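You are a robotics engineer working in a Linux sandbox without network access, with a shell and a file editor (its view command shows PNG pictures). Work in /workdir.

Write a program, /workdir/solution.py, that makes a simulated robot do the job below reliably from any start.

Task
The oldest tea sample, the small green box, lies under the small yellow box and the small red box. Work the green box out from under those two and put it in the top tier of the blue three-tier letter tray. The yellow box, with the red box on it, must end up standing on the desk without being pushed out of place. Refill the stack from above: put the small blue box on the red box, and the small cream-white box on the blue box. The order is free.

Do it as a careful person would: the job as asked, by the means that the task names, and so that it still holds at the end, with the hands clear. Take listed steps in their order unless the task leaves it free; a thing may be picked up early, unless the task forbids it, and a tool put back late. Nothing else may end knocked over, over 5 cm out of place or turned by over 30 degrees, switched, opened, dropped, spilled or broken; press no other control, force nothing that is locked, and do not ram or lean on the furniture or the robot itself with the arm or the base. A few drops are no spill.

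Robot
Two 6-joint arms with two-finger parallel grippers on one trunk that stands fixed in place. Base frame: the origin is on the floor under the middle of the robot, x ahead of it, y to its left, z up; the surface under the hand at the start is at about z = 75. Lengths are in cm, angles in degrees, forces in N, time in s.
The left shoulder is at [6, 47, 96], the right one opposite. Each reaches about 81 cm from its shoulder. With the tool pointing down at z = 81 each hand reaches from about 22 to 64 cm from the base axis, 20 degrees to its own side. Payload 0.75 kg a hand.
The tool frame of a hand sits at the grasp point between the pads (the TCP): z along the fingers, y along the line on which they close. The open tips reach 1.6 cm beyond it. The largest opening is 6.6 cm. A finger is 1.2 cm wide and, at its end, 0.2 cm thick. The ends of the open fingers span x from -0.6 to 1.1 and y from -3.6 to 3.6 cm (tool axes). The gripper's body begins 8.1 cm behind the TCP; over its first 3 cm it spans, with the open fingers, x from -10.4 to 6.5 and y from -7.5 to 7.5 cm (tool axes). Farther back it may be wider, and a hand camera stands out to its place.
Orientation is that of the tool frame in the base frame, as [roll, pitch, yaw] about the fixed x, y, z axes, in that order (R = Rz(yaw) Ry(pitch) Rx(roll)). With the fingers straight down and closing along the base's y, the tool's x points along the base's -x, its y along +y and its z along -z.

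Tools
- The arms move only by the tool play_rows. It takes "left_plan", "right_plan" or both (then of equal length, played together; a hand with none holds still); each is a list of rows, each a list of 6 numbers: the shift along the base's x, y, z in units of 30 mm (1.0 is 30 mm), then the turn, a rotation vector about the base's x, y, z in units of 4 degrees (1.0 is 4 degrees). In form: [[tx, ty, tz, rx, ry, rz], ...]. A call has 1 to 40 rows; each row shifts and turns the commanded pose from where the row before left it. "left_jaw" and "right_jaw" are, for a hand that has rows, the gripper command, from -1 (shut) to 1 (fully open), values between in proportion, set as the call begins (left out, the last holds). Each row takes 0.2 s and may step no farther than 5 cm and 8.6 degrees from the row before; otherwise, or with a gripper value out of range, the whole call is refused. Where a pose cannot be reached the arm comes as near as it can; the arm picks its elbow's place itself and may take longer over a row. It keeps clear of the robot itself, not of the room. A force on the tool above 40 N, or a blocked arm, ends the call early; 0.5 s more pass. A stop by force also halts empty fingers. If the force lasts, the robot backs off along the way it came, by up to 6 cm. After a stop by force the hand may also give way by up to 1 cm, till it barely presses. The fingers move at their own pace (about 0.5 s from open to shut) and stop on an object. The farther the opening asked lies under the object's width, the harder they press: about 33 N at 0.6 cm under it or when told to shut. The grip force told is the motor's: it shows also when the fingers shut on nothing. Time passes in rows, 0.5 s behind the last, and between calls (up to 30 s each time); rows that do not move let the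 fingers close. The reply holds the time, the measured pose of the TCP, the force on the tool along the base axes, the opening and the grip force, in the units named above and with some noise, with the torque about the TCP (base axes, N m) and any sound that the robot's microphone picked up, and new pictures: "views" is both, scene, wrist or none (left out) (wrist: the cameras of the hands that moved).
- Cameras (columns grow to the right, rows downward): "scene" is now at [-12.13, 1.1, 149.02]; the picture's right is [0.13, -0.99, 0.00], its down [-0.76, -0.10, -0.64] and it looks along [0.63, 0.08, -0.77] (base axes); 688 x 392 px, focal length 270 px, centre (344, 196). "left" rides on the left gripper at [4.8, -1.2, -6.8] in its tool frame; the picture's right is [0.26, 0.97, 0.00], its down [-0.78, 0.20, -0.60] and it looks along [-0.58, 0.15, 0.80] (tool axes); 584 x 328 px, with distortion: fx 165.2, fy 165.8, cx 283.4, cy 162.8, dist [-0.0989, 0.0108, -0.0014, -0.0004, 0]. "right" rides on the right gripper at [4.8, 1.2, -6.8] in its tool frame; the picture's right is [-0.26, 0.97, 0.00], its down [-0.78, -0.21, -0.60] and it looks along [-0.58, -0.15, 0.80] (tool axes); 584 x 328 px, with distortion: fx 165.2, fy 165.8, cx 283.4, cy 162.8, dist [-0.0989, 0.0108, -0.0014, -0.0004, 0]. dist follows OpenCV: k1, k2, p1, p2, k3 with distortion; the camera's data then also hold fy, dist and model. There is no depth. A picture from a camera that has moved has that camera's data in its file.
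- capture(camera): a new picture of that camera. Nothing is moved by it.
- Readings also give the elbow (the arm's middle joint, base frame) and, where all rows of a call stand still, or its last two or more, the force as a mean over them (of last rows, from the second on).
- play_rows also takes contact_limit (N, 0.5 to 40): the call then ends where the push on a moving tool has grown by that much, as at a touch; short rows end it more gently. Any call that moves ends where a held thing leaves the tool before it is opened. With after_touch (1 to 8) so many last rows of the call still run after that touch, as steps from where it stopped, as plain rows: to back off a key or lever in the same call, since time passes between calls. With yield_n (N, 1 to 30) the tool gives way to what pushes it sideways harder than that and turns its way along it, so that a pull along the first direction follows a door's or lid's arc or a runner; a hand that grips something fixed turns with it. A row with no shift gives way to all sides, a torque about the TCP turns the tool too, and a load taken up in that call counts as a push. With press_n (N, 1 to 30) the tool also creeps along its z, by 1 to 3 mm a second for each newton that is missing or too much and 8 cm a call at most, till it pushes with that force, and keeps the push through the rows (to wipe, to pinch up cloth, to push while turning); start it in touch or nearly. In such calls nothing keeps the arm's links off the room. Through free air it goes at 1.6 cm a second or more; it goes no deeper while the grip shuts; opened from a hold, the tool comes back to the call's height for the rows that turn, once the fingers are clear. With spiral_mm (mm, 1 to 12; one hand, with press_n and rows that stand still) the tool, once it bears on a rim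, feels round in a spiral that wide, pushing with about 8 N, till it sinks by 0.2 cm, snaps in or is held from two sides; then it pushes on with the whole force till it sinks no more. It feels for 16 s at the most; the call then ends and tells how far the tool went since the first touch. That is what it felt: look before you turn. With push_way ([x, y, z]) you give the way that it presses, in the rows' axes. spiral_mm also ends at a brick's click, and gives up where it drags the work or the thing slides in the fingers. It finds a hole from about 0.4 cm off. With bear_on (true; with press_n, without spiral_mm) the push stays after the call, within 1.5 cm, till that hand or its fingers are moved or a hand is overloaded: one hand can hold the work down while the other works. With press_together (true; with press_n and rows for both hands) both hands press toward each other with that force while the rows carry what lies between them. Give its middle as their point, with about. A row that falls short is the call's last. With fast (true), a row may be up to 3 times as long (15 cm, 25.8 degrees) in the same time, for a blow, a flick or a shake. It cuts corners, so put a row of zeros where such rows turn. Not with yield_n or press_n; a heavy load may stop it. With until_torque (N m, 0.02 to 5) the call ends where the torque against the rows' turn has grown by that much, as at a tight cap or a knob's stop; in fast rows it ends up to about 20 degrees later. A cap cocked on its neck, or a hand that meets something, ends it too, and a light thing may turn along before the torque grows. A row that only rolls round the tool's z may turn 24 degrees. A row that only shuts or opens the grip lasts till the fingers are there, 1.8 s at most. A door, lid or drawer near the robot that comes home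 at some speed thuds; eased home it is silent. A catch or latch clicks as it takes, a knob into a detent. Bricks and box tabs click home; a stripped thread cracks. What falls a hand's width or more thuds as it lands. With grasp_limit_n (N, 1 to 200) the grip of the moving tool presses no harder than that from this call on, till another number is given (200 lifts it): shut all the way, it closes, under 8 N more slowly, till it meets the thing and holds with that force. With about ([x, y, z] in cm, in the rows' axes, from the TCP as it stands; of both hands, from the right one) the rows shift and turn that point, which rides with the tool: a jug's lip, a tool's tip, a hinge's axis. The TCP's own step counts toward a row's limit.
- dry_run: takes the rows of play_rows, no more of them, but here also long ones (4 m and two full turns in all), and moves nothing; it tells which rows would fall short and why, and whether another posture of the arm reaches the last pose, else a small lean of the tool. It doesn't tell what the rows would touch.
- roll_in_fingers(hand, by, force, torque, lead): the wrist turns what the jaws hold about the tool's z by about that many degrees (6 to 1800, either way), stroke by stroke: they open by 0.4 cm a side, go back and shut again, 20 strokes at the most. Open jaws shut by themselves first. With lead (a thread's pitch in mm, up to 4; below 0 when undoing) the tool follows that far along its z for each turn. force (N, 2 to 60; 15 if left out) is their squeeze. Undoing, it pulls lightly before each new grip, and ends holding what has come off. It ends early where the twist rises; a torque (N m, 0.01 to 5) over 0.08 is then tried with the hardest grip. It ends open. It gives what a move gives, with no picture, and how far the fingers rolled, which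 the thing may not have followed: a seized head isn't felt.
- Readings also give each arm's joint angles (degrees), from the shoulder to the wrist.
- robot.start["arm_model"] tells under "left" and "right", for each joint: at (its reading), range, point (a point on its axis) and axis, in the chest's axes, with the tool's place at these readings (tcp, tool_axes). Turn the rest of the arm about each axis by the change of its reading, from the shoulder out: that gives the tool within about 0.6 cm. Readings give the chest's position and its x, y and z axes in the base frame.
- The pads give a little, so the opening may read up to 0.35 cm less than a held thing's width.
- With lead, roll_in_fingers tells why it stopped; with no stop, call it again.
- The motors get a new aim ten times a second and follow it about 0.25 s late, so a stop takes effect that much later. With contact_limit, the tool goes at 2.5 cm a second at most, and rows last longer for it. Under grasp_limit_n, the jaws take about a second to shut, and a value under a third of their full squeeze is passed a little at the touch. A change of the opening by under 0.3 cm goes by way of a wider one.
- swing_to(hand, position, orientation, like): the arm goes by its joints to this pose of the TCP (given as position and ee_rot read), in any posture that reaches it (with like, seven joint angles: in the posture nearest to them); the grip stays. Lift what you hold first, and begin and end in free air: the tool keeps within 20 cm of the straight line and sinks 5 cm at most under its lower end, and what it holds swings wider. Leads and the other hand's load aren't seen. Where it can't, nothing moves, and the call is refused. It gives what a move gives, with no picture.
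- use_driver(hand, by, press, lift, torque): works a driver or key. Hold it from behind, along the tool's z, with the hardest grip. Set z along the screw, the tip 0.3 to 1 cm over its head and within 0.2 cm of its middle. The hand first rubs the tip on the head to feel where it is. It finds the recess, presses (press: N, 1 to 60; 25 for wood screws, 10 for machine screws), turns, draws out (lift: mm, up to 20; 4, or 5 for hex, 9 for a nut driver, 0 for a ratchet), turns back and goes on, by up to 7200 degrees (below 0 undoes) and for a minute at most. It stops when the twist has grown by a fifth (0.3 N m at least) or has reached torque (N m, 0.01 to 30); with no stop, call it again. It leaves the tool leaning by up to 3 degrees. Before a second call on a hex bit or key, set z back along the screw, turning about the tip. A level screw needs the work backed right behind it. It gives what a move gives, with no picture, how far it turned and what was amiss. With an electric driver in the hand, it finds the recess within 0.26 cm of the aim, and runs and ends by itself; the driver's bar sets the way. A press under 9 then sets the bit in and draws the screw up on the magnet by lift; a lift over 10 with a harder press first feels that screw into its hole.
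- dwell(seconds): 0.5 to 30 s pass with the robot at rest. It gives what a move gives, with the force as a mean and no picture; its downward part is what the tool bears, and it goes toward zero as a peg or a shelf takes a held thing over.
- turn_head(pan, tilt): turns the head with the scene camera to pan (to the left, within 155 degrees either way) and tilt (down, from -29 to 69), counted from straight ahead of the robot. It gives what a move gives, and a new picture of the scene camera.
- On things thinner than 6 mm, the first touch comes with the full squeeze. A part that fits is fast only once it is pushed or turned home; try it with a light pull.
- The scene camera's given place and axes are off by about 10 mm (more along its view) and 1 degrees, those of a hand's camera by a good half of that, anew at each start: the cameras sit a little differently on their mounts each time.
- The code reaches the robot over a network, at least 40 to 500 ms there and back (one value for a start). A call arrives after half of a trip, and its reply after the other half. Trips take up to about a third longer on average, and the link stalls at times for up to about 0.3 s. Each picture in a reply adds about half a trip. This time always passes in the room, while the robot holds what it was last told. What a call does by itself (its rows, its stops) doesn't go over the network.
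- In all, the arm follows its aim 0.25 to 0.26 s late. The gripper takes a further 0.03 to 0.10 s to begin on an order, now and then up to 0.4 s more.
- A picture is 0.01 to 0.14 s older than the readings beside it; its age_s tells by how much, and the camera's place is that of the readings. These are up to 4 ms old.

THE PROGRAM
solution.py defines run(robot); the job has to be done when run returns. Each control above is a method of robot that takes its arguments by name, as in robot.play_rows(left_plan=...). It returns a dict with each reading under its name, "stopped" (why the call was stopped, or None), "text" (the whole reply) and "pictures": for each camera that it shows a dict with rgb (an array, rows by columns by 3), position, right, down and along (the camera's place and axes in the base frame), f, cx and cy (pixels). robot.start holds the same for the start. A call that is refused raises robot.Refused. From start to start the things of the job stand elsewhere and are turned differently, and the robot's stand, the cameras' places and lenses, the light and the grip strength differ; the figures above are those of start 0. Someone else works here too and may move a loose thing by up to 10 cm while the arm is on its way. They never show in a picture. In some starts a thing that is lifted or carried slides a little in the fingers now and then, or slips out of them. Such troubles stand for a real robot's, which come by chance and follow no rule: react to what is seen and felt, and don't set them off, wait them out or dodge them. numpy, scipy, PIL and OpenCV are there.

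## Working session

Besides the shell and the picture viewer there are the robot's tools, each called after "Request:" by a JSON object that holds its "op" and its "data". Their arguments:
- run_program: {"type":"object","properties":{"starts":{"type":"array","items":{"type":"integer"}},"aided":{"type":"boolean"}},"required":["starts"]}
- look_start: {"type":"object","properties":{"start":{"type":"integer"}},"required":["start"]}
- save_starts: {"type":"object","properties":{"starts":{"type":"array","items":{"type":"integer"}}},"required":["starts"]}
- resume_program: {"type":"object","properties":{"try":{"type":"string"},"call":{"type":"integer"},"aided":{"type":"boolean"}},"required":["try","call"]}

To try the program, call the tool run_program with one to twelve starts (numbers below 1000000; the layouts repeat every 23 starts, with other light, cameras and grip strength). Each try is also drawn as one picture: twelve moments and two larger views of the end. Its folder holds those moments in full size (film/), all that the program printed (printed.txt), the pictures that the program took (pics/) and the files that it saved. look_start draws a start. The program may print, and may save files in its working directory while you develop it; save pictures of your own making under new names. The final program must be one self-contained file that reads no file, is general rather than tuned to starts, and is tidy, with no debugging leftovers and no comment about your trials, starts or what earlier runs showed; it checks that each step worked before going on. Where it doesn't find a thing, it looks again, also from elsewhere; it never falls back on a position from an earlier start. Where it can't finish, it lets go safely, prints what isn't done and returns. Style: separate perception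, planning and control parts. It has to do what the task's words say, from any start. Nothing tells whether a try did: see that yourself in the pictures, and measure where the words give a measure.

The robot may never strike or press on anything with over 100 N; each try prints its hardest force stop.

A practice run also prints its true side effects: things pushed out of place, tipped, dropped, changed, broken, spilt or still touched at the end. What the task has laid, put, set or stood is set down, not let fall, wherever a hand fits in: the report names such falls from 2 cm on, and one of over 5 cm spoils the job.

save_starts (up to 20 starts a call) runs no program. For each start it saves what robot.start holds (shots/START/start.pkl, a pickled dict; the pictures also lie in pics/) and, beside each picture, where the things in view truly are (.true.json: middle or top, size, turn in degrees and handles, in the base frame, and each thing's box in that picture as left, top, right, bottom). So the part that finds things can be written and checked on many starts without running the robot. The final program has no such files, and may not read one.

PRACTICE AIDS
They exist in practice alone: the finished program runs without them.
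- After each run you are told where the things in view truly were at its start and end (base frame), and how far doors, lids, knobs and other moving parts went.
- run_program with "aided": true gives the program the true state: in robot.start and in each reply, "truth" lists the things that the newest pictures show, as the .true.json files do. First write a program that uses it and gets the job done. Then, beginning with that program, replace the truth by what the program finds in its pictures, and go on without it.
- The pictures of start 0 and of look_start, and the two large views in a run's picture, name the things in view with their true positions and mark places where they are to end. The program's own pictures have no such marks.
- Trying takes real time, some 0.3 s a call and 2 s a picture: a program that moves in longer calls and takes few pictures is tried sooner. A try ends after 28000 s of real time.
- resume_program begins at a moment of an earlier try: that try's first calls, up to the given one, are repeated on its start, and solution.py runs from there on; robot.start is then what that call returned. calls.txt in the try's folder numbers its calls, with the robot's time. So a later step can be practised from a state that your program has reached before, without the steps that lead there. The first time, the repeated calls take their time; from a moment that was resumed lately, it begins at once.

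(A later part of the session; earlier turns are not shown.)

```bash
cd /workdir; ls; ls runs | tail -20; wc -l src/*.py; grep "held yellow" runs/033_*/trace.txt | head -60
```

```text
K.npy
K2.npy
_e.py
_t.py
build.sh
cal_truth.pkl
colours.py
dev_fault.py
dev_tail.py
devhead.py
ed.py
fault.sh
feas.py
fing.py
fing0.py
fing1.py
fric.py
fric2.py
fric3.py
geo0.py
lib.py
meanf.py
ov.py
pics
pl.py
pool.pkl
runs
shape.py
sheet.py
shots
show.py
shows.py
solution.py
src
src_v1
src_v2
src_v3
src_v4
src_v5
src_v6
src_v7
src_v8
start0
t_all.py
t_cal.py
t_cal2.py
t_cal3.py
t_cal4.py
t_cal5.py
t_calls.py
t_cand.py
t_cap.py
t_cover.py
t_dbg.py
t_find.py
t_flip.py
t_gap.py
t_gap2.py
t_gate.py
t_gmap.py
t_hold.py
t_lead.py
t_load.py
t_load2.py
t_map.py
t_nudge.py
t_obs.py
t_path.py
t_pl.py
t_plan.py
t_pool.py
t_pool2.py
t_re.py
t_re2.py
t_route.py
t_sep.py
t_seq.py
t_shove.py
t_slides.py
t_strain.py
t_swung.py
t_tmp.py
t_touch.py
t_v2.py
t_vant.py
t_watch.py
t_way.py
t_way2.py
t_wrist.py
tr.py
truecam.py
truthw.py
view
vis0.py
029_start106
030_start122
030_start123
030_start124
030_start125
031_start122
032_start126
032_start127
032_start128
032_start129
032_start130
032_start131
032_start132
032_start133
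033_start133
033_start134
033_start135
033_start136
033_start137
033_start138
  267 src/a_geometry.py
  595 src/b_perception.py
  321 src/c_planning.py
  220 src/d_control.py
  501 src/e_task.py
 1904 total
runs/033_start133/trace.txt:   held yellow [ 0.13 -0.05 -0.05 -0.06 -0.21  0.06]
runs/033_start133/trace.txt:   held yellow [ 0.09 -0.02  0.02 -0.09  0.08 -0.15]
runs/033_start134/trace.txt:   held yellow [-0.31  0.03  1.07 -0.38 -0.15  0.45]
runs/033_start134/trace.txt:   held yellow [-0.36 -0.05  1.25 -0.09 -0.18 -0.55]
runs/033_start134/trace.txt:   held yellow [ 0.15 -0.01 -0.01 -0.19 -0.15  0.01]
runs/033_start134/trace.txt:   held yellow [ 0.26 -0.02 -0.06 -0.28 -0.03 -0.12]
runs/033_start135/trace.txt:   held yellow [ 0.06  0.02 -0.07 -0.44 -0.11  0.46]
runs/033_start135/trace.txt:   held yellow [-0.01  0.02  0.9   0.01 -0.88  0.34]
runs/033_start135/trace.txt:   held yellow [-0.07  0.01 -0.07 -0.14 -0.07  0.24]
runs/033_start136/trace.txt:   held yellow [ 0.22  0.01 -0.06 -0.25 -0.09  0.1 ]
runs/033_start136/trace.txt:   held yellow [ 0.19  0.02 -0.08 -0.22 -0.27  0.2 ]
runs/033_start137/trace.txt:   held yellow [ 0.16  0.02 -0.07 -0.08 -0.77  0.05]
runs/033_start137/trace.txt:   held yellow [ 0.09  0.03 -0.01 -0.24 -0.45 -0.03]
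runs/033_start138/trace.txt:   held yellow [-0.12 -0.    1.45 -0.26  0.07 -0.3 ]
runs/033_start138/trace.txt:   held yellow [ 0.13  0.02 -0.12 -0.26 -0.23  0.14]
runs/033_start138/trace.txt:   held yellow [ 0.1   0.03 -0.16 -0.43 -0.14  0.24]
```

```bash
cd /workdir; cat src/e_task.py
```

```text
# ======================================================================================
# The job
# ======================================================================================

# What each box is to stand on in the end, in the order of work; None is the stack's place on the desk.
BASES = {"green": "tray", "yellow": None, "red": "yellow", "blue": "red", "white": "blue"}
# How far a box of the stack may stand off its place, and be turned.
TOLERANCES = {"yellow": (1.1, 12), "red": (0.8, 12), "blue": (1.5, 30), "white": (1.5, 30)}
PARKED = {"left": tool((32, 31, 107), 0, 0), "right": tool((30, -33, 107), 0, 0)}
LOOKOUTS = [("right", tool((34, -9, 101), 0, -5)), ("right", tool((36, -16, 99), 50, 15)),
            ("right", tool((25, 3, 99), 0, 45)), ("right", tool((50, -7, 108), 25, 45)),
            ("left", tool((34, 8, 103), -40, 15))]
HOLD = Grasp(0, -10, -0.5, 1.0, 0)      # of the yellow box, from above, astride the red one
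PULL = Grasp(0, 50, 2.5, 1.7, 4)        # of the green box, from the front
EASE = np.array([3.8, 0, 1.4])          # how far the upper boxes are eased off the green one
# The green box's way out from under them, first along the desk and then up: shift and yaw.
WAY_OUT = [level((0, 0, 0.35), 0), level((0, 3, 0.35), 4), level((0, 7.8, 0.35), 14)]
WAY_UP = [level((-0.3, 8.3, 4.8), 17), level((-8.5, 10, 10), 22)]
LEAST_BITE = 1.8        # with less, the yellow box is not held safely for long
MOST_STEPS, MOST_TROUBLES = 70, 20


class Job:
    def __init__(self, robot):
        self.robot = robot
        self.arms = self.holder, self.puller = [Arm(robot, side) for side in HANDS]
        self.holder.partner, self.puller.partner = self.puller, self.holder
        self.world = World()
        for pile in (("green", "yellow", "red"), ("blue",), ("white",)):
            self.world.add_pile(pile, frame((0, 0, DESK + BOX[2])), (1.0, 5.0))
        self.world.add(letter_tray(frame((0, 0, DESK))))
        self.world.lost = set(self.world.things)
        self.home = None        # the pose of the stack's lowest box
        self.home_error = None  # how the left hand lay off its readings when it first took the yellow box
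        self.done = set()       # boxes that were seen to stand where they belong
        self.checked = False    # whether all was looked over since the last box was set down
        self.detoured = set()   # boxes that were set aside to be taken better
        self.set_downs = 0      # how often it was tried to put down the box that was taken last
        self.failed_grasps = {colour: [] for colour in BASES}

    # ---- looking

    def look(self, arm, *sought):
        """Updates the hand, its load and the world from the hand's camera; returns what was seen."""
        arm.snap()
        if arm.load:
            arm.view.mask_hand(arm.mount, arm.opening)
            arm.load = refit_load(arm.view, Guess(arm.mount, spread(0.03, 0.15), arm.mount[:3, 3]), arm.load)
        arm.view.mask_hand(arm.mount, arm.opening, arm.load)
        seen, motion, doubt = self.world.observe(arm.view, arm.camera(), arm.partner.parts(), sought)
        arm.correct(motion, doubt)
        return set(seen)

    def overlook(self, *sought):
        """Updates the world from the head's camera; returns what was seen."""
        view = View(self.robot.turn_head(pan=0, tilt=52)["pictures"]["scene"])
        camera = Guess(view.stated, spread(1.0, 1.0), view.stated[:3, 3])
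        return set(self.world.observe(view, camera, self.holder.parts() + self.puller.parts(), sought)[0])

    def sight(self, arm, colour):
        """Looks at a box that must be where it is believed to be."""
        if colour not in self.look(arm):
            self.world.lost.update(self.world.group_of(colour))
            raise Trouble(f"the {colour} box is not seen where it was")

    def looks_at(self, arm, colours, pose, nearest=-6):
        """Looks at these things from one vantage about the pose after another, yielding what is seen."""
        def merit(hand):
            return min(self.world.visibility(arm.view, hand @ arm.mount, colour) for colour in colours)

        arm.view.mask_hand(arm.mount, arm.opening, arm.load)
        for vantage in plan_vantages(arm, pose, nearest, arm.points(), self.obstacles(arm), merit):
            self.travel(arm, vantage)
            yield self.look(arm)

    def calibrate(self, arm):
        """Finds the camera's true place on the hand; against another background if need be."""
        mount = calibrate(arm.view, arm.mount, arm.opening)
        if mount is None:
            arm.move(stepped(arm.pose, [1, 2 * np.sign(arm.pose[1, 3]), 0, 0, 0, 15]), tries=1)
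            arm.snap()
            raise Trouble(f"the {arm.side} camera does not show its fingertips clearly")
        arm.mount, arm.calibrated = mount, True

    def search(self, colours):
        """Looks for these things with the head's camera, and then closer with the hands'."""
        world, unsure, sought = self.world, set(colours), self.world.lost.intersection(colours)
        for arm in self.arms:
            if not arm.load:
                self.park(arm)
        far_off = {colour for colour in unsure - sought if world.under(colour) == "tray"} | {"tray"}
        unseen = unsure - self.overlook(*sought)
        for side, lookout in LOOKOUTS:
            arm = self.arms[HANDS.index(side)]
            if arm.load or not unseen | (unsure - far_off):
                continue
            if not arm.partner.load:
                self.park(arm.partner)
            if clearance([lookout], HAND_POINTS, self.obstacles(arm))[0] > 2:
                self.travel(arm, lookout)
                seen = self.look(arm, *(sought & unsure))
                unseen, unsure = unseen - seen, unsure - seen
        if unseen:
            world.lost |= unseen
            for colour in sorted(unseen) if self.home is not None else ():
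                world.single_out(colour)
            raise Trouble("not found: " + ", ".join(sorted(unseen)))
        if self.home is None:
            self.home = level(world["green"].place, wrap(heading(world["green"].pose), 180))
            world.fixed.append(CLUTTER.moved(frame(self.home[:3, 3])))
        self.done = {colour for colour in BASES.keys() & world.things.keys()
                     if self.stands_right(colour, 2 if colour in self.done else 1)}

    def stands_right(self, colour, leniency=1):
        """Whether the box, as last seen, stands where it belongs."""
        base = BASES[colour]
        if self.world.under(colour) != base or base == "tray":
            return self.world.under(colour) == base
        distance, angle = TOLERANCES[colour]
        off = inverse(self.world[base].pose if base else self.home) @ self.world[colour].pose
        return np.linalg.norm(off[:2, 3]) < distance * leniency and abs(wrap(heading(off), 180)) < angle

    def lies_clear(self, green):
        """Whether the green box lies off the stack's place, and off its way out from there."""
        off = inverse(self.home) @ green.pose
        on_its_way = abs(off[0, 3]) < 2.5 and 0 < off[1, 3] < 11.5 and abs(wrap(heading(off) - 15, 180)) < 30
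        return not on_its_way and clearance([self.home], BOX_POINTS, [green])[0] > 0.5

    def check(self):
        self.search(self.world.things)
        self.checked = True

    # ---- moving

    def obstacles(self, arm):
        return [DESKTOP] + self.world.obstacles() + arm.partner.parts()

    def travel(self, arm, goal):
        """Takes the hand to about that pose, round or over what is in the way."""
        for _ in range(3):
            stopped = arm.play(arm.route(arm.pose, goal, arm.points(), self.obstacles(arm), 3.0))
            if arm.twisted:
                break
            if arm.miss(goal)[0] < (2 if stopped else 4):
                return
        raise Trouble(f"the {arm.side} arm did not get through")

    def untwist(self, arm):
        """Lifts the hand well clear of everything, and brings the arm back into its usual posture."""
        arm.move(frame((*np.minimum(arm.pose[:2, 3], (32, np.inf)), 114), arm.pose[:3, :3]), tries=1)
        arm.swing(shifted(PARKED[arm.side], 5 * UP))

    def park(self, arm):
        if arm.miss(PARKED[arm.side])[0] > 4:
            self.travel(arm, PARKED[arm.side])

    def withdraw(self, arm):
        """Opens the hand and lifts it from around whatever stands between its fingers."""
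        if arm.opening < OPEN - 0.2:
            arm.set_jaw(OPEN)
        for _ in range(3):
            arm.move(offset(arm.pose, 0.3, 0, 3.5), pace=1.0, tries=1)

    def line_up(self, arm, colour, grasp, entry):
        """Comes in towards a grasp, looking as it goes, and ends in line with the box."""
        world = self.world
        arm.move(grasp.pose(world[colour], entry + 5.5), within=0.6)
        self.look(arm)
        for before, distance in itertools.pairwise(entry + np.array([5.5, 2.3, 0, 0, 0])):
            aside, turned = arm.miss(grasp.pose(world[colour], before))
            if aside > 5 or turned > 25:
                raise Trouble(f"the {colour} box stands otherwise than it seemed to")
            if aside > 1:
                arm.move(grasp.pose(world[colour], before), tries=1)
            arm.move(grasp.pose(world[colour], distance), within=0.12 if distance == entry else 0.6)
            self.sight(arm, world.group_of(colour)[-1])
            off = inverse(grasp.pose(world[colour], distance)) @ arm.pose
            if distance == entry and abs(off[1, 3]) < 0.12 and np.linalg.norm(rotvec(off[:3, :3])) < 2:
                return
        if arm.miss(grasp.pose(world[colour], entry))[0] > 1:
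            raise Trouble(f"the {arm.side} hand does not come in line with the {colour} box")

    def take(self, arm, colour, grasp):
        """Lines up with the box, slides the fingers down both its sides, and shuts them.

        Returns the pose in which the box was last seen to stand."""
        world = self.world
        pile = [colour] + world.above(colour)
        entry = grasp.entry((2 * len(pile) - 1) * BOX[2])
        self.line_up(arm, colour, grasp, entry)
        box = world[colour]
        if arm.feel_to(grasp.pose(box)):
            arm.set_jaw(0)
        if not arm.gripping:
            arm.set_jaw(OPEN)
            arm.move(grasp.pose(box, entry + 3), pace=1.0, tries=2)
            world[world.group_of(colour)[0]].doubt = (1.0, 8.0)
            raise Trouble(f"the fingers did not get round the {colour} box")
        # The fingers have centred and squared the box; its depth and pitch are as they were.
        grip = inverse(arm.pose) @ box.pose @ level((0, 0, 0), grasp.flip)
        pitch = rotvec(grip[:3, :3] @ grasp.grip()[:3, :3].T)[1]
        grip = frame(grip[:3, 3] * (1, 0, 1), rot([0, pitch, 0]) @ grasp.grip()[:3, :3])
        into_hand = grip @ inverse(box.pose @ level((0, 0, 0), grasp.flip))
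        arm.load = [world.remove(member).moved(into_hand) for member in pile]
        arm.load[0] = arm.held.at(grip)
        self.done.difference_update(pile)
        self.set_downs = 0
        return box.pose

    def release(self, arm, pose, doubt):
        """Counts the hand's load as standing on its own again, at about that pose."""
        self.world.add_pile([box.colour for box in arm.load], pose, doubt)
        arm.load, self.checked = [], False

    def lower(self, arm, rest):
        """Lowers the held box till it is borne at that pose, and lets go of it."""
        above, target = arm.pose, arm.holding_at(rest)
        if not (arm.feel_to(shifted(target, UP), within=0.2) and arm.touch_down(target)):
            # Till a picture tells better, the box counts as having slid by as much as the hand fell short.
            short = arm.pose[2, 3] - target[2, 3]
            if short < 3:
                arm.load = [box.moved(frame(-np.clip(short, -1, 1.5) * arm.pose[2, :3])) for box in arm.load]
            arm.move(above, pace=1.0, tries=2)
            raise Trouble(f"the {arm.held.colour} box did not touch down where it should")
        pitch = np.degrees(np.arcsin(-rest[2, 0]))
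        self.release(arm, rest @ inverse(tipped(pitch)), (0.5 + abs(pitch) / 40, 3.0 + abs(pitch) / 5))
        arm.set_jaw(OPEN)

    def inspect(self, arm, colour):
        """Makes sure that a box which was just set down, and any on it, stands where it belongs."""
        world = self.world
        pile = [colour] + world.above(colour)
        wanted = {*pile, BASES[colour]} - {None, "tray"}
        for seen in self.looks_at(arm, wanted, arm.pose):
            if wanted <= seen:
                world.fit_singly(arm.view, arm.camera(), pile, arm.partner.parts())
                world.regroup()
                self.done.update(filter(self.stands_right, pile))
                if self.done.issuperset(pile):
                    return
        world.lost.update(world.group_of(colour))
        raise Trouble(f"the {colour} box is not seen where it was set down")

    def lose_load(self, arm):
        """Notes that the hand's load has fallen, most likely straight down."""
        colours = [box.colour for box in arm.load]
        self.release(arm, arm.load_at(self.world.landing(apply(arm.pose, arm.held.place))), (1.5, 10.0))
        self.world.lost.update(colours)
        other = arm.partner
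        if other.load and apply(other.pose, other.held.place)[2] < DESK + BOX[2] + 1:
            self.lose_load(other)

    # ---- the steps

    def face_front(self, colour):
        """A box looks the same from both ends: takes the end towards the robot as its back."""
        box = self.world[colour]
        self.world.things[colour] = box.at(level(box.place, wrap(heading(box.pose), 180)))
        return self.world[colour]

    def stand_by(self):
        """Brings the right hand in front of the stack, and has it take its bearings there."""
        pose = PULL.pose(self.face_front("green"), 8) @ frame((0, 0, -6))
        if self.puller.miss(pose)[0] > 3:
            self.travel(self.puller, pose)
            self.look(self.puller)

    def ease(self):
        """Takes the yellow box, with the red one on it, and holds it just clear of what it stood on."""
        world, holder, puller = self.world, self.holder, self.puller
        yellow, green = self.face_front("yellow"), self.face_front("green")
        on_green = world.under("yellow") == "green"
        if on_green:
            hands = green.pose @ np.array(WAY_OUT + WAY_UP) @ inverse(PULL.grip())
            lane = np.vstack([apply(hand, HAND_POINTS) for hand in hands])
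            for colour in ("blue", "white"):
                if world[colour].distance(lane).min() < 1.2:
                    return self.shove(colour, lane)
            self.stand_by()
        else:
            self.park(puller)
        self.travel(holder, HOLD.pose(yellow, HOLD.entry(3 * BOX[2]) + 5.5))
        stood = self.take(holder, "yellow", HOLD)
        if self.home_error is None:
            self.home, self.home_error = level((*stood[:2, 3], DESK + BOX[2]), heading(stood)), holder.error
        holder.move(shifted(holder.pose, EASE * UP), pace=0.5, within=0.25, tries=2)

    def mind_hold(self):
        """Has the right hand look at the held yellow box. If that has slid far in the fingers, it is
        set back on the green box, to be taken anew."""
        holder, puller = self.holder, self.puller
        self.look(puller)
        back, green = inverse(holder.pose), self.face_front("green")
        camera = Guess(back @ puller.pose @ puller.mount, spread(0.15, 0.4), PINCH)
        blockers = [thing.moved(back) for thing in self.world.placed()] + hand_parts(np.eye(4), holder.opening)
        load = refit_load(puller.view, camera, holder.load, blockers)
        if np.linalg.norm(load[0].place - holder.held.place) > 0.5:
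            holder.load = load
        if holder.bite < LEAST_BITE and np.linalg.norm(green.place - self.home[:3, 3]) < 1.5:
            rest = shifted(green.pose, 2 * BOX[2] * UP)
            hover = holder.holding_at(shifted(rest, 1.5 * UP))
            holder.move(shifted(holder.pose, max(hover[2, 3] - holder.pose[2, 3], 0) * UP), pace=0.7, tries=1)
            holder.move(hover, pace=0.7, tries=2)
            self.lower(holder, rest)
            self.withdraw(holder)
            self.done.add("red")
            raise Trouble("the yellow box slid in the fingers")

    def pull(self):
        """Slides the green box out sideways from under the held ones, and lifts it."""
        holder, puller = self.holder, self.puller
        aloft = self.home @ frame(2 * BOX[2] * UP + EASE)
        self.stand_by()
        for _ in range(4):
            self.mind_hold()
            if holder.miss(holder.holding_at(aloft))[0] < 0.5:
                break
            holder.move(holder.holding_at(aloft), pace=0.7, within=0.2)
        self.take(puller, "green", PULL)
        stood = puller.pose @ puller.held.pose
        out = (inverse(self.home) @ stood)[1, 3]
        origin = stood if out < 1.5 else self.home
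        last = stood
        for station in [station for station in WAY_OUT if station[1, 3] > out - 1.5] + WAY_UP:
            puller.move(puller.holding_at(origin @ station), pace=0.7, within=0.3)
            if puller.miss(puller.holding_at(origin @ station))[0] > 1.2:
                puller.move(puller.holding_at(last), pace=0.7)
                self.release(puller, last, (1.0, 5.0))
                raise Trouble("the green box does not come free")
            if station[2, 3] < 1:
                last = origin @ station @ frame(-station[2, 3] * UP)

    def restore(self):
        """Sets the yellow box, with the red one on it, down where the stack stood."""
        holder = self.holder
        holder.error = self.home_error
        hover = holder.holding_at(shifted(self.home, 3 * UP))
        if holder.miss(hover)[0] > 6:
            self.travel(holder, hover)
        holder.move(hover, pace=0.7, tries=2)
        self.lower(holder, self.home)
        self.withdraw(holder)
        self.inspect(holder, "yellow")

    def shove(self, colour, lane=()):
        """Slides a box over the desk with the fingertips on its top."""
        world = self.world
        plan = plan_shove(self.arms, world, colour, lane)
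        if plan is None:
            world.lost.add(colour)
            raise Trouble(f"there is no way to get at the {colour} box")
        arm, hand, shift = plan
        hand = inverse(world[colour].pose) @ hand
        self.park(arm.partner)
        self.travel(arm, shifted(world[colour].pose @ hand, 7 * UP))
        arm.set_jaw(SHOVING_GAP)
        for height in (7, 3):
            arm.move(shifted(world[colour].pose @ hand, height * UP))
            self.sight(arm, colour)
        arm.move(shifted(world[colour].pose @ hand, 1.3 * UP), pace=0.5, tries=1)
        start = arm.pose
        arm.slide(shift, 3)
        went = difference(start, arm.pose)[:3] * (1, 1, 0)
        world.things[colour] = tea_box(colour, shifted(world[colour].pose, went), (1.5, 10.0))
        arm.move(shifted(arm.pose, 7 * UP), tries=1)
        arm.set_jaw(OPEN)
        self.sight(arm, colour)

    def goal_of(self, colour):
        return in_tray() if BASES[colour] == "tray" else on_box(BASES[colour])

    def aside(self, colour):
        return on_desk(self.world, colour, [tea_box("yellow", self.home)])

    def transfer(self, colour, goal):
        """Takes a box to the goal. One that is awkward to take is first moved to a better place."""
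        world, failed = self.world, self.failed_grasps[colour]
        world.single_out(colour)
        cost, arm, grasp = plan_grasp(self.arms, world, colour, goal, failed)
        if arm is None or (cost > 5 and colour not in self.detoured):
            aside = self.aside(colour)
            detour = plan_grasp(self.arms, world, colour, aside, failed)
            if arm is None or detour[0] < cost - 3:
                (cost, arm, grasp), goal = detour, aside
                self.detoured.add(colour)
        if arm is None:
            return self.shove(colour)
        self.park(arm.partner)
        failed.append(grasp.pose(world[colour]))
        self.travel(arm, grasp.pose(world[colour], grasp.entry() + 5.5))
        self.take(arm, colour, grasp)
        failed.pop()
        arm.move(shifted(arm.pose, 4 * UP), pace=1.0, tries=1)
        self.put(arm, goal)

    def put(self, arm, goal):
        """Carries the held box to the goal, lines it up there by sight, and sets it down."""
        world, colour = self.world, arm.held.colour

        def plan():
            cost, index = plan_set_down(arm, arm.held.pose, goal, world, colour, np.inf, 6000)
            if cost - goal.costs[index] > TOO_DEAR + 4:
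                raise Trouble(f"the {arm.side} hand can't set the {colour} box down there")
            goal.costs[index] -= 0.5    # a plan once made is kept to, if it can be
            return goal.origin(world) @ goal.poses[index], arm.holding_at(goal.origin(world) @ goal.hovers[index])

        self.set_downs += 1
        if not arm.partner.load:
            self.park(arm.partner)
        for nearest in {"tray": (13, 5), None: ()}.get(goal.base, (-6,)):
            if not any(goal.base in seen for seen in self.looks_at(arm, [goal.base], plan()[1], nearest)):
                world.lost.update(world.group_of(goal.base))
                raise Trouble(f"the place for the {colour} box is not seen where it was")
        if goal.base is None:
            self.travel(arm, plan()[1])
        for _ in range(3):
            arm.move(plan()[1], within=0.4, tries=2)
            self.look(arm)
            rest, hover = plan()
            if np.less(arm.miss(hover), (1.5, 6)).all():
                break
        self.lower(arm, rest)
        arm.move(hover, pace=1.0, tries=2)
        if goal.base == BASES[colour]:
            self.inspect(arm, colour)

    def deliver(self, arm):
        """Puts the held box in its own place; if that has failed twice, on the desk, to be taken anew."""
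        colour = arm.held.colour
        ready = BASES[colour] in (self.done | {"tray"}) - self.world.lost
        self.put(arm, self.goal_of(colour) if ready and self.set_downs < 2 else self.aside(colour))

    # ---- the order of work

    def next_step(self):
        """What is to be done next, going by what is known now; None when all is done."""
        world, holder, puller = self.world, self.holder, self.puller
        for arm in self.arms:
            if not arm.calibrated:
                return partial(self.calibrate, arm)
            if not arm.load and arm.opening < OPEN - 0.2:
                return partial(self.withdraw, arm)
            if arm.twisted:
                return partial(self.untwist, arm)
        if holder.load and holder.held.colour == "yellow":
            if "green" in world.lost:
                return partial(self.search, ["green"])
            return self.restore if puller.load or self.lies_clear(world["green"]) else self.pull
        for arm in self.arms:
            if arm.load:
                return partial(self.deliver, arm)
        if world.lost:
            return partial(self.search, world.things if self.home is None else world.lost)
        world.regroup()
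        waiting = [colour for colour in BASES if colour not in self.done]
        if not waiting:
            return None if self.checked else self.check
        if world.group_of("green") == ["green"]:
            waiting.sort(key=lambda colour: colour == "green")      # it is taken up more easily once the desk is clear
        pile = [waiting[0]] + world.above(waiting[0])
        if "yellow" in pile and set(world.above("yellow")) <= {"red"} & self.done:
            return self.ease
        return partial(self.transfer, pile[-1], self.aside(pile[-1]) if pile[1:] else self.goal_of(pile[0]))

    def attempt(self, step):
        """Takes one step; returns whether it went well."""
        try:
            step()
            return True
        except Trouble as trouble:
            print(trouble)
            if isinstance(trouble, Slipped):
                self.lose_load(trouble.arm)
            return False

    def let_go(self, arm):
        """Sets the hand's load down on whatever is below it, and opens the hand."""
        if arm.load:
            below = arm.holding_at(self.home if arm.held.colour == "yellow" else arm.load_at(DESK))
            arm.move(shifted(below, (arm.pose[2, 3] - below[2, 3]) * UP), pace=0.7)
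            arm.feel_to(below)
            self.release(arm, arm.pose @ arm.held.pose, (1.0, 5.0))
            self.withdraw(arm)

    def work(self):
        troubles = 0
        for _ in range(MOST_STEPS):
            if troubles >= MOST_TROUBLES or (step := self.next_step()) is None:
                break
            troubles += not self.attempt(step)
        for action, arm in itertools.product((self.let_go, self.park), self.arms):
            self.attempt(partial(action, arm))
        for colour, base in BASES.items():
            if colour not in self.done - self.world.lost:
                print(f"Not done: the {colour} box does not stand on the {base or 'desk'}.")


def run(robot):
    Job(robot).work()
```

```bash
cd /workdir; cp -r src src_v9; sed -n 1,140p runs/033_start134/trace.txt | cut -c1-200
```

```text
> work
> calibrate left
> calibrate right
> search 
  #1 t4 l n10 to (32.00 31.00 107.00 az-0.0 t0.0) miss [-0.09  0.16  0.56] [-0.4  0.2  0.1] F[12. -8.  8.] w6.60  
  #2 t7 r n8 to (30.00 -33.00 107.00 az-0.0 t0.0) miss [-0.11 -0.01  0.24] [-0.3 -0.3  0.1] F[12.  6.  6.] w6.60  
LOOK 0 #3 [-1.48  0.54  1.17 -0.66 -0.17 -0.14] green[s0.95 n51 31.8 6.9 1] blue[s0.96 n38 43.3 -3.1 125] white[s0.90 n21 21.8 -17.6 14] tray[s0.99 n173 65.0 3.5 0] cpu 6.7
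  #4 t19 r n11 to (34.00 -9.00 101.00 az-0.0 t-5.0) miss [ 0.16 -0.14 -0.65] [-0.8 -0.5 -0.1] F[-12. -16.  -7.] w6.60  
LOOK 1 #5 [-0.11  0.88 -0.18  0.35 -3.07  0.76] green[s0.95 n81 31.8 6.2 1] blue[s1.00 n29 43.3 -3.8 125] white[s0.97 n17 21.9 -18.3 13] tray[s0.94 n80 65.1 3.0 1] cpu 0.7
> ease
> stand_by
  #6 t25 r n15 to (24.18 6.10 90.79 az0.6 t50.0) miss [-0.09 -0.25 -0.24] [-1.  -0.1  0.8] F[0. 4. 5.] w6.60  
LOOK 2 #7 [-0.7   0.38 -0.02  0.78  1.55  1.7 ] tray[s0.98 n107 65.3 2.8 0] green[s0.96 n70 32.1 6.0 0] blue[s0.94 n30 43.3 -3.8 125] white[s1.00 n16 22.1 -18.3 13] cpu 0.6
  #8 t31 l n12 to (32.34 6.18 96.45 az0.6 t-10.0) miss [ 0.03  0.19 -0.54] [ 0.4 -0.2  0.1] F[-13.  18.  -6.] w6.60  
> take left yellow Grasp(flip=0, tilt=-10, back=-0.5, up=1.0, lean=0)
  #9 t32 l n1 to (32.57 6.02 96.45 az0.4 t-10.0) miss [-0.06 -0.06 -0.37] [0.3 0.1 0.1] F[-14.  19.  -6.] w6.60  
LOOK 3 #10 [-0.61  0.36  0.03  2.83 -4.62 -1.45] tray[s0.84 n67 66.5 3.2 -1] green[s1.00 n36 31.6 6.0 -0] blue[s1.00 n11 43.7 -4.2 125] cpu 0.7
  #11 t36 l n2 to (32.07 5.97 93.25 az-0.1 t-10.0) miss [-0.29  0.13 -0.13] [ 0.7  0.3 -0.4] F[ 3. -4.  6.] w6.60  
LOOK 4 #12 [ 0.38  0.04 -0.13 -0.25  1.77  0.39] tray[s0.97 n60 65.7 3.1 -0] green[s1.00 n35 31.7 5.9 0] blue[s1.00 n16 43.5 -4.1 125] white[s0.86 n10 22.0 -18.3 13] cpu 0.7
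  #13 t40 l n2 to (32.17 5.94 90.95 az0.3 t-10.0) miss [0.31 0.02 0.33] [-0.4  0.1  0.1] F[ 15. -18.   0.] w6.60  
  #14 t41 l n1 to (32.17 5.94 90.95 az0.3 t-10.0) miss [-0.05  0.03 -0.11] [-0.2 -0.2  0. ] F[ 16. -19.   0.] w6.60  
  #15 t42 l n1 to (32.17 5.94 90.95 az0.3 t-10.0) miss [ 0.1  -0.09  0.02] [-0.2 -0.3  0. ] F[-13.  17.  -3.] w6.60  
LOOK 5 #16 [ 0.2  -0.02  0.   -0.03  1.56  0.15] tray[s0.97 n58 65.0 2.9 0] green[s1.00 n35 31.8 5.9 0] blue[s1.00 n16 43.2 -4.0 125] cpu 0.6
  #17 t46 l n1 to (32.25 5.95 90.95 az0.5 t-10.0) miss [-0.08  0.03 -0.19] [ 0.4  0.5 -0.1] F[ 16. -19.   0.] w6.60  
  #18 t47 l n1 to (32.25 5.95 90.95 az0.5 t-10.0) miss [-0.01 -0.09  0.17] [-0.2 -0.   0. ] F[ 14. -19.  -0.] w6.60  
  #19 t48 l n1 to (32.25 5.95 90.95 az0.5 t-10.0) miss [-0.12  0.08 -0.28] [0.1 0.1 0.1] F[ 5. -7.  5.] w6.60  
LOOK 6 #20 [ 0.05  0.03  0.05 -0.39  0.49  0.02] tray[s0.97 n55 64.7 2.8 1] green[s1.00 n36 31.8 5.9 1] blue[s1.00 n15 43.2 -4.0 125] cpu 0.5
  #21 t52 l n1 to (32.26 5.92 90.95 az0.7 t-10.0) miss [ 0.2  -0.07  0.02] [-0.1 -0.3 -0.1] F[-13.  18.  -3.] w6.60  
  #22 t53 l n1 to (32.26 5.92 90.95 az0.7 t-10.0) miss [ 0.06 -0.03  0.05] [-0.1 -0.1  0. ] F[ 13. -18.  -1.] w6.60  
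LOOK 7 #23 [ 0.02  0.   -0.   -0.17  0.19  0.06] tray[s0.98 n56 64.6 2.8 1] green[s1.00 n36 31.8 5.9 1] blue[s1.00 n15 43.1 -4.0 125] cpu 0.6
  #24 t57 l n3 to (32.31 5.92 89.35 az0.7 t-10.0) miss [-0.19  0.24 -0.11] [0.4 0.3 0.2] F[ 3. -4.  6.] w6.60  
  #25 t58 l n3 to (32.29 5.92 87.70 az0.7 t-10.0) miss [ 0.09 -0.13  0.13] [-0.1  0.   0. ] F[ 4. -4.  6.] w6.60  
  #26 t60 l n3 to (32.28 5.93 86.05 az0.7 t-10.0) miss [ 0.07 -0.12  0.26] [-0.1  0.  -0.1] F[ 3. -4.  6.] w6.60  
  #27 t62 l n4 to (32.27 5.93 84.40 az0.7 t-10.0) miss [-0.03  0.02  0.15] [-0.4 -0.3 -0.1] F[ 4. -4.  6.] w6.60  
  #28 t64 l n4 to (32.25 5.94 82.75 az0.7 t-10.0) miss [-0.01 -0.06  0.04] [-0.2 -0.1  0.1] F[1. 0. 4.] w6.60  
  #29 jaw l 0.0 -> w5.81 moved [ 0.01 -0.03 -0.04 -0.1  -0.1   0.02] F[-1.  3.  4.] 15.2
  #30 t69 l n3 to (32.25 5.85 84.15 az0.9 t-9.8) miss [ 0.11 -0.08  0.02] [ 0.  -0.2  0. ] F[-1.  2. -9.] w5.81  
> pull
> stand_by
LOOK 8 #31 [-0.23  0.01  0.03 -0.08 -0.2  -0.05] tray[s1.00 n45 64.9 2.8 0] green[s0.82 n23 31.9 5.9 0] blue[s0.96 n18 43.4 -3.9 125] white[s1.00 n16 21.9 -18.4 13] cpu 0.6
   held yellow [-0.31  0.03  1.07 -0.38 -0.15  0.45]
  #32 t73 l n2 to (32.33 5.75 85.36 az0.8 t-9.5) miss [-0.1   0.05 -0.21] [0.4 0.1 0. ] F[-1.  2. -9.] w5.88  
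  #33 t74 l n1 to (32.32 5.89 85.36 az0.9 t-9.9) miss [-0.16 -0.14 -0.11] [-0.3  0.1 -0.2] F[ 3. -4. -7.] w5.88  
> lower left 
  #34 t75 l n1 to (32.32 5.89 84.86 az0.9 t-9.9) miss [-0.19 -0.06  0.13] [ 0.1  0.3 -0.2] F[-5.  6.  6.] w5.90  
  #35 t77 l n1 to (32.32 5.89 84.86 az0.9 t-9.9) miss [-0.19 -0.06  0.06] [ 0.   0.2 -0.1] F[  7. -13.  13.] w5.92  
  #36 t79 l n4 to (32.32 5.89 83.46 az0.9 t-9.9) miss [ 0.32 -0.39  1.36] [-1.3 -0.8  0.2] F[ 4. -8. 15.] w5.92  
  #38 jaw l 6.6 -> w6.60 moved [ 0.21  0.3  -0.29  0.5  -0.19  0.12] F[-0. -1.  4.] 0.1
> withdraw left
  #39 t84 l n4 to (32.59 5.78 88.04 az1.2 t-9.0) miss [ 0.39 -0.18  0.15] [-0.5 -0.2 -0. ] F[-1.  2. -9.] w6.60  
  #40 t86 l n4 to (32.68 5.59 91.69 az1.2 t-8.8) miss [ 0.05  0.05 -0.16] [ 0.4 -0.2 -0.1] F[-1.  2. -9.] w6.60  
  #41 t88 l n4 to (32.43 5.63 95.03 az1.1 t-8.6) miss [-0.08  0.01 -0.21] [ 0.1  0.1 -0. ] F[-1.  2. -9.] w6.60  
> TROUBLE pull the yellow box slid in the fingers
the yellow box slid in the fingers
> ease
> stand_by
  #42 t90 l n3 to (32.45 5.90 96.45 az0.4 t-10.0) miss [-0.2  0.  -0.3] [0.5 0.3 0.1] F[-14.  18.  -5.] w6.60  
> take left yellow Grasp(flip=0, tilt=-10, back=-0.5, up=1.0, lean=0)
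  #43 t91 l n1 to (32.45 5.90 96.45 az0.4 t-10.0) miss [-0.01  0.02  0.07] [0.2 0.1 0.2] F[ 3. -5. -5.] w6.60  
LOOK 9 #44 [-0.49  0.28  0.11  0.21 -2.39 -0.8 ] tray[s0.86 n70 65.6 3.0 -1] green[s1.00 n35 31.9 5.8 0] blue[s1.00 n15 43.3 -4.0 125] cpu 0.8
  #45 t95 l n2 to (32.40 5.78 93.25 az0.4 t-10.0) miss [-0.04  0.1  -0.07] [ 0.4  0.1 -0.2] F[ 0. -2.  5.] w6.60  
LOOK 10 #46 [ 0.28 -0.03 -0.16  0.17  1.45  0.24] tray[s0.97 n54 64.9 2.9 0] green[s1.00 n36 32.0 5.8 1] blue[s1.00 n15 43.1 -3.9 125] cpu 0.8
  #47 t99 l n2 to (32.47 5.79 90.95 az0.6 t-10.0) miss [0.21 0.01 0.35] [-0.5  0.2  0.2] F[ 16. -19.   1.] w6.60  
  #48 t100 l n1 to (32.47 5.79 90.95 az0.6 t-10.0) miss [-0.15  0.13 -0.34] [ 0.2  0.  -0.2] F[-0.  2.  2.] w6.60  
  #49 t102 l n1 to (32.47 5.79 90.95 az0.6 t-10.0) miss [ 0.02 -0.12 -0.12] [ 0.1  0.  -0.2] F[-13.  18.  -3.] w6.60  
LOOK 11 #50 [ 0.09  0.02  0.03 -0.39  0.8   0.05] tray[s0.97 n57 64.6 2.8 1] green[s1.00 n36 32.0 5.8 1] blue[s1.00 n16 43.0 -3.9 125] cpu 0.6
  #51 t106 l n3 to (32.58 5.70 89.25 az0.5 t-10.7) miss [-0.16  0.23 -0.21] [0.3 0.4 0.1] F[ 3. -4.  6.] w6.60  
  #52 t107 l n3 to (32.57 5.72 87.62 az0.6 t-10.5) miss [ 0.04 -0.    0.12] [-0.  -0.3  0.2] F[ 4. -4.  5.] w6.60  
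  #53 t109 l n3 to (32.55 5.74 86.00 az0.6 t-10.3) miss [ 0.06 -0.02  0.22] [-0.1 -0.2  0.3] F[ 4. -3.  6.] w6.60  
  #54 t111 l n4 to (32.54 5.77 84.37 az0.7 t-10.2) miss [ 0.03 -0.03  0.19] [-0.6 -0.4 -0.1] F[ 3. -4.  6.] w6.60  
  #55 t113 l n4 to (32.52 5.79 82.75 az0.7 t-10.0) miss [ 0.02  0.04 -0.02] [-0.   0.2 -0.2] F[-5.  6.  3.] w6.60  
  #56 jaw l 0.0 -> w5.81 moved [ 0.   -0.01 -0.02 -0.   -0.    0.1 ] F[-5.  8.  3.] 14.9
  #57 t117 l n3 to (32.54 5.82 84.11 az0.6 t-10.2) miss [ 0.13 -0.16 -0.13] [ 0.1 -0.1 -0. ] F[-1.  2. -9.] w5.81  
> pull
> stand_by
LOOK 12 #58 [-0.11  0.04 -0.01 -0.03  0.1   0.01] tray[s0.98 n48 64.8 2.8 -0] green[s0.82 n23 32.3 5.6 1] blue[s0.93 n20 43.3 -3.9 125] white[s1.00 n16 21.8 -18.4 13] cpu 0.6
   held yellow [-0.36 -0.05  1.25 -0.09 -0.18 -0.55]
  #59 t121 l n2 to (32.72 5.60 85.50 az0.6 t-10.0) miss [-0.02  0.04 -0.38] [-0.2 -0.2 -0.1] F[ 7. -8. -8.] w5.83  
  #60 t122 l n1 to (32.67 5.68 85.50 az0.4 t-10.4) miss [-0.15  0.01  0.06] [ 0.5  0.1 -0.2] F[-1.  1. -7.] w5.83  
> lower left 
  #61 t124 l n1 to (32.67 5.68 85.00 az0.4 t-10.4) miss [-0.17  0.14 -0.22] [ 0.5  0.3 -0.3] F[ 2. -4.  5.] w5.83  
  #62 t125 l n1 to (32.67 5.68 85.00 az0.4 t-10.4) miss [ 0.02 -0.09  0.07] [-0.1  0.1  0.1] F[ 1. -1. -7.] w5.83  
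  #63 t127 l n4 to (32.67 5.68 83.60 az0.4 t-10.4) miss [ 0.06 -0.09  0.42] [-0.3 -0.2  0.3] F[ 3. -4. 10.] w5.83  
  #65 jaw l 6.6 -> w6.60 moved [-0.09  0.12 -0.2   0.38  0.31 -0.08] F[-6.  7.  2.] 0.0
> withdraw left
  #66 t133 l n4 to (32.35 5.71 87.31 az0.6 t-10.5) miss [ 0.18  0.1  -0.16] [ 0.  -0.1  0.1] F[-1.  2. -9.] w6.60  
  #67 t135 l n4 to (32.23 5.81 90.65 az0.7 t-10.4) miss [-0.05  0.06 -0.27] [0.4 0.4 0. ] F[-1.  2. -9.] w6.60  
  #68 t136 l n4 to (31.88 5.87 93.88 az0.7 t-10.8) miss [-0.05  0.   -0.21] [ 0.  -0.1 -0. ] F[-0.  1. -9.] w6.60  
> TROUBLE pull the yellow box slid in the fingers
the yellow box slid in the fingers
> ease
> stand_by
  #69 t138 l n3 to (32.78 5.63 96.45 az0.9 t-10.0) miss [-0.38 -0.04 -0.34] [ 0.4  0.8 -0.5] F[-14.  19.  -6.] w6.60  
> take left yellow Grasp(flip=0, tilt=-10, back=-0.5, up=1.0, lean=0)
  #70 t140 l n1 to (32.78 5.63 96.45 az0.9 t-10.0) miss [ 0.16 -0.04  0.19] [ 0.1 -0.2 -0.1] F[-2.  1. -6.] w6.60  
LOOK 13 #71 [ 0.22 -0.07  0.01  0.5  -0.17  0.27] tray[s0.95 n75 64.8 2.7 0] green[s1.00 n36 32.4 5.6 2] blue[s1.00 n14 43.0 -3.8 125] white[s1.00 n9 21.6 -18.1 14] cpu 0.7
  #72 t144 l n2 to (32.86 5.63 93.25 az1.7 t-10.0) miss [-0.12  0.15 -0.02] [0.3 0.1 0.5] F[ 5. -7.  5.] w6.60  
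LOOK 14 #73 [-0.01 -0.01  0.02 -0.1   0.   -0.09] tray[s0.97 n56 64.8 2.8 0] green[s1.00 n36 32.4 5.6 2] blue[s1.00 n14 43.1 -3.8 125] cpu 0.5
  #74 t147 l n2 to (32.86 5.61 90.95 az1.8 t-10.0) miss [-0.03  0.04  0.04] [-0.1 -0.2  0.3] F[ 2. -4.  6.] w6.60  
LOOK 15 #75 [-0.04  0.03  0.   -0.21 -0.02 -0.05] tray[s0.95 n54 64.8 2.8 1] green[s1.00 n36 32.4 5.6 2] blue[s1.00 n15 43.1 -3.9 125] cpu 0.5
  #76 t151 l n3 to (32.81 5.67 89.30 az2.1 t-9.9) miss [ 0.1  -0.1   0.14] [-0.1 -0.1  0.1] F[ 3. -4.  6.] w6.60  
  #77 t152 l n3 to (32.83 5.65 87.66 az2.0 t-10.0) miss [-0.03 -0.03  0.22] [-0.6 -0.2 -0.3] F[ 2. -4.  7.] w6.60  
  #78 t154 l n4 to (32.85 5.63 86.02 az2.0 t-10.0) miss [-0.02 -0.    0.29] [-0.1  0.1 -0.1] F[-0.  0.  5.] w6.60  
  #79 t156 l n4 to (32.87 5.61 84.39 az2.0 t-10.0) miss [ 0.11 -0.08  0.22] [-0.3 -0.3  0.2] F[ 3. -4.  6.] w6.60  
  #80 t158 l n4 to (32.89 5.59 82.75 az1.9 t-10.0) miss [0.08 0.03 0.13] [-0.  -0.2  0. ] F[-2.  3.  4.] w6.60  
  #81 jaw l 0.0 -> w5.81 moved [-0.01  0.01 -0.04  0.    0.    0.  ] F[ 1. -0.  5.] 15.2
  #82 t162 l n3 to (32.96 5.63 84.24 az2.0 t-9.8) miss [ 0.15 -0.25 -0.03] [-0.6 -0.3 -0.3] F[-1.  1. -9.] w5.81  
  #83 t164 l n1 to (32.96 5.63 84.24 az2.0 t-9.8) miss [ 0.01  0.04 -0.13] [0.2 0.1 0.2] F[ 13. -17.  -5.] w5.81  
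> pull
> stand_by
LOOK 16 #84 [-0.01  0.01  0.01  0.06  0.04 -0.  ] tray[s1.00 n51 64.7 2.8 -0] green[s0.93 n26 32.3 5.6 1] blue[s0.96 n18 43.3 -3.9 125] white[s1.00 n16 21.8 -18.4 12] cpu 0.5
   held yellow [ 0.15 -0.01 -0.01 -0.19 -0.15  0.01]
  #85 t168 l n5 to (36.13 5.98 84.24 az0.7 t-9.8) miss [-0.34  0.09 -0.43] [0.4 0.4 0.2] F[-14.  16.  -0.] w5.81  
  #86 t169 l n1 to (36.13 5.98 84.24 az0.7 t-9.8) miss [ 0.07 -0.06  0.16] [0.1 0.1 0.1] F[-2.  1. -6.] w5.81  
LOOK 17 #87 [-0.    0.01  0.05  0.02  0.11  0.  ] tray[s0.95 n57 64.8 2.8 0] green[s0.95 n38 32.3 5.6 1] blue[s0.85 n22 43.3 -3.9 125] white[s0.94 n16 21.8 -18.5 13] cpu 0.6
   held yellow [ 0.26 -0.02 -0.06 -0.28 -0.03 -0.12]
> take right green Grasp(flip=0, tilt=50, back=2.5, up=1.7, lean=4)
  #88 t173 r n4 to (29.18 5.59 87.50 az0.8 t50.0) miss [-0.3   0.05 -0.24] [-0.5  0.6  0. ] F[ -4. -19.   2.] w6.60  
LOOK 18 #89 [ 0.01  0.    0.05 -0.1  -0.02  0.2 ] tray[s0.93 n13 64.9 2.8 -0] green[s0.91 n20 32.2 5.7 0] blue[s0.92 n34 43.3 -3.9 125] cpu 0.4
  #90 t177 r n2 to (29.29 5.64 84.31 az0.5 t50.0) miss [ 0.09 -0.09  0.22] [ 0.3 -0.3  0. ] F[-1. -0.  5.] w6.60  
LOOK 19 #91 [-0.03  0.01 -0.05 -0.06  0.39 -0.02] tray[s0.95 n14 64.9 2.8 -0] green[s1.00 n28 32.2 5.6 0] blue[s1.00 n23 43.4 -4.0 125] cpu 0.4
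  #92 t180 r n2 to (29.48 5.62 82.02 az0.4 t50.0) miss [-0.11 -0.02 -0.02] [ 0.3 -0.1 -0.1] F[ -4. -15.   5.] w6.60  
LOOK 20 #93 [ 0.01 -0.03 -0.08 -0.19  0.21 -0.08] tray[s1.00 n23 64.8 2.9 -0] green[s0.96 n42 32.2 5.7 1] blue[s0.88 n9 43.3 -3.9 125] cpu 0.5
  #94 t183 r n3 to (29.56 5.61 80.43 az0.5 t49.9) miss [ 0.12 -0.05  0.12] [-0.1  0.1 -0.2] F[ -4. -18.   5.] w6.60  
  #95 t185 r n3 to (29.73 5.63 78.95 az0.6 t50.0) miss [0.06 0.08 0.25] [0.4 0.1 0.1] F[ -3. -12.   6.] w6.60  
  #96 t186 r n1 to (29.73 5.63 78.95 az0.6 t50.0) miss [0.15 0.08 0.05] [ 0.3 -0.3  0.1] F[ -3. -19.   6.] w6.60  
  #97 jaw r 0.0 -> w5.81 moved [ 0.01  0.03  0.01  0.07 -0.   -0.02] F[ -3. -20.   5.] 14.7
  #98 t190 r n1 to (29.90 5.73 79.36 az0.7 t50.3) miss [-0.02 -0.05 -0.3 ] [-0.3  0.2 -0.1] F[ 2. 10. -9.] w5.81  
  #99 t192 r n1 to (29.90 5.73 79.36 az0.7 t50.3) miss [-0.   -0.19 -0.1 ] [-0.3 -0.1  0. ] F[ 4. 19. -9.] w5.83  
  #100 t194 r n5 to (29.87 8.57 79.38 az4.7 t50.3) miss [ 0.07 -0.11 -0.21] [-0.1  0.1 -0.1] F[ -3. -22.   5.] w5.83  
  #101 t197 r n8 to (29.88 12.97 79.41 az14.7 t50.4) miss [-0.03 -0.18 -0.14] [-0.2  0.2 -0.1] F[ -4. -24.   6.] w5.83  
  #102 t200 r n7 to (29.61 13.32 83.86 az17.7 t50.4) miss [ 0.05  0.32 -0.13] [0.1 0.2 0.1] F[ 4. 20. -8.] w5.83  
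  #103 t201 r n1 to (29.61 13.32 83.86 az17.7 t50.4) miss [-0.06 -0.23 -0.47] [-0.6  0.2  0.2] F[ 6. 28. -8.] w5.83  
  #104 t202 r n1 to (29.61 13.32 83.86 az17.7 t50.4) miss [0.03 0.15 0.3 ] [0.3 0.  0.1] F[-0. -4. -7.] w5.83  
  #105 t207 r n14 to (21.46 14.69 89.07 az22.7 t50.4) miss [0.02 0.07 0.09] [ 0.1 -0.  -0. ] F[ 1. 11. -7.] w5.83  
> restore
  #106 t210 l n8 to (32.33 5.94 81.34 az0.7 t-9.8) miss [0.07 0.2  0.11] [ 0.2 -0.1 -0.5] F[ 14. -17.  -5.] w5.81  
> lower left 
  #107 t211 l n2 to (32.36 6.04 80.39 az0.4 t-9.8) miss [-0.2   0.05 -0.03] [0.2 0.2 0.1] F[-0.  0.  4.] w5.81  
  #108 t213 l n2 to (32.33 5.94 79.34 az0.7 t-9.8) miss [-0.06  0.01  0.02] [ 0.   0.  -0.2] F[-0. -0.  5.] w5.81  
```

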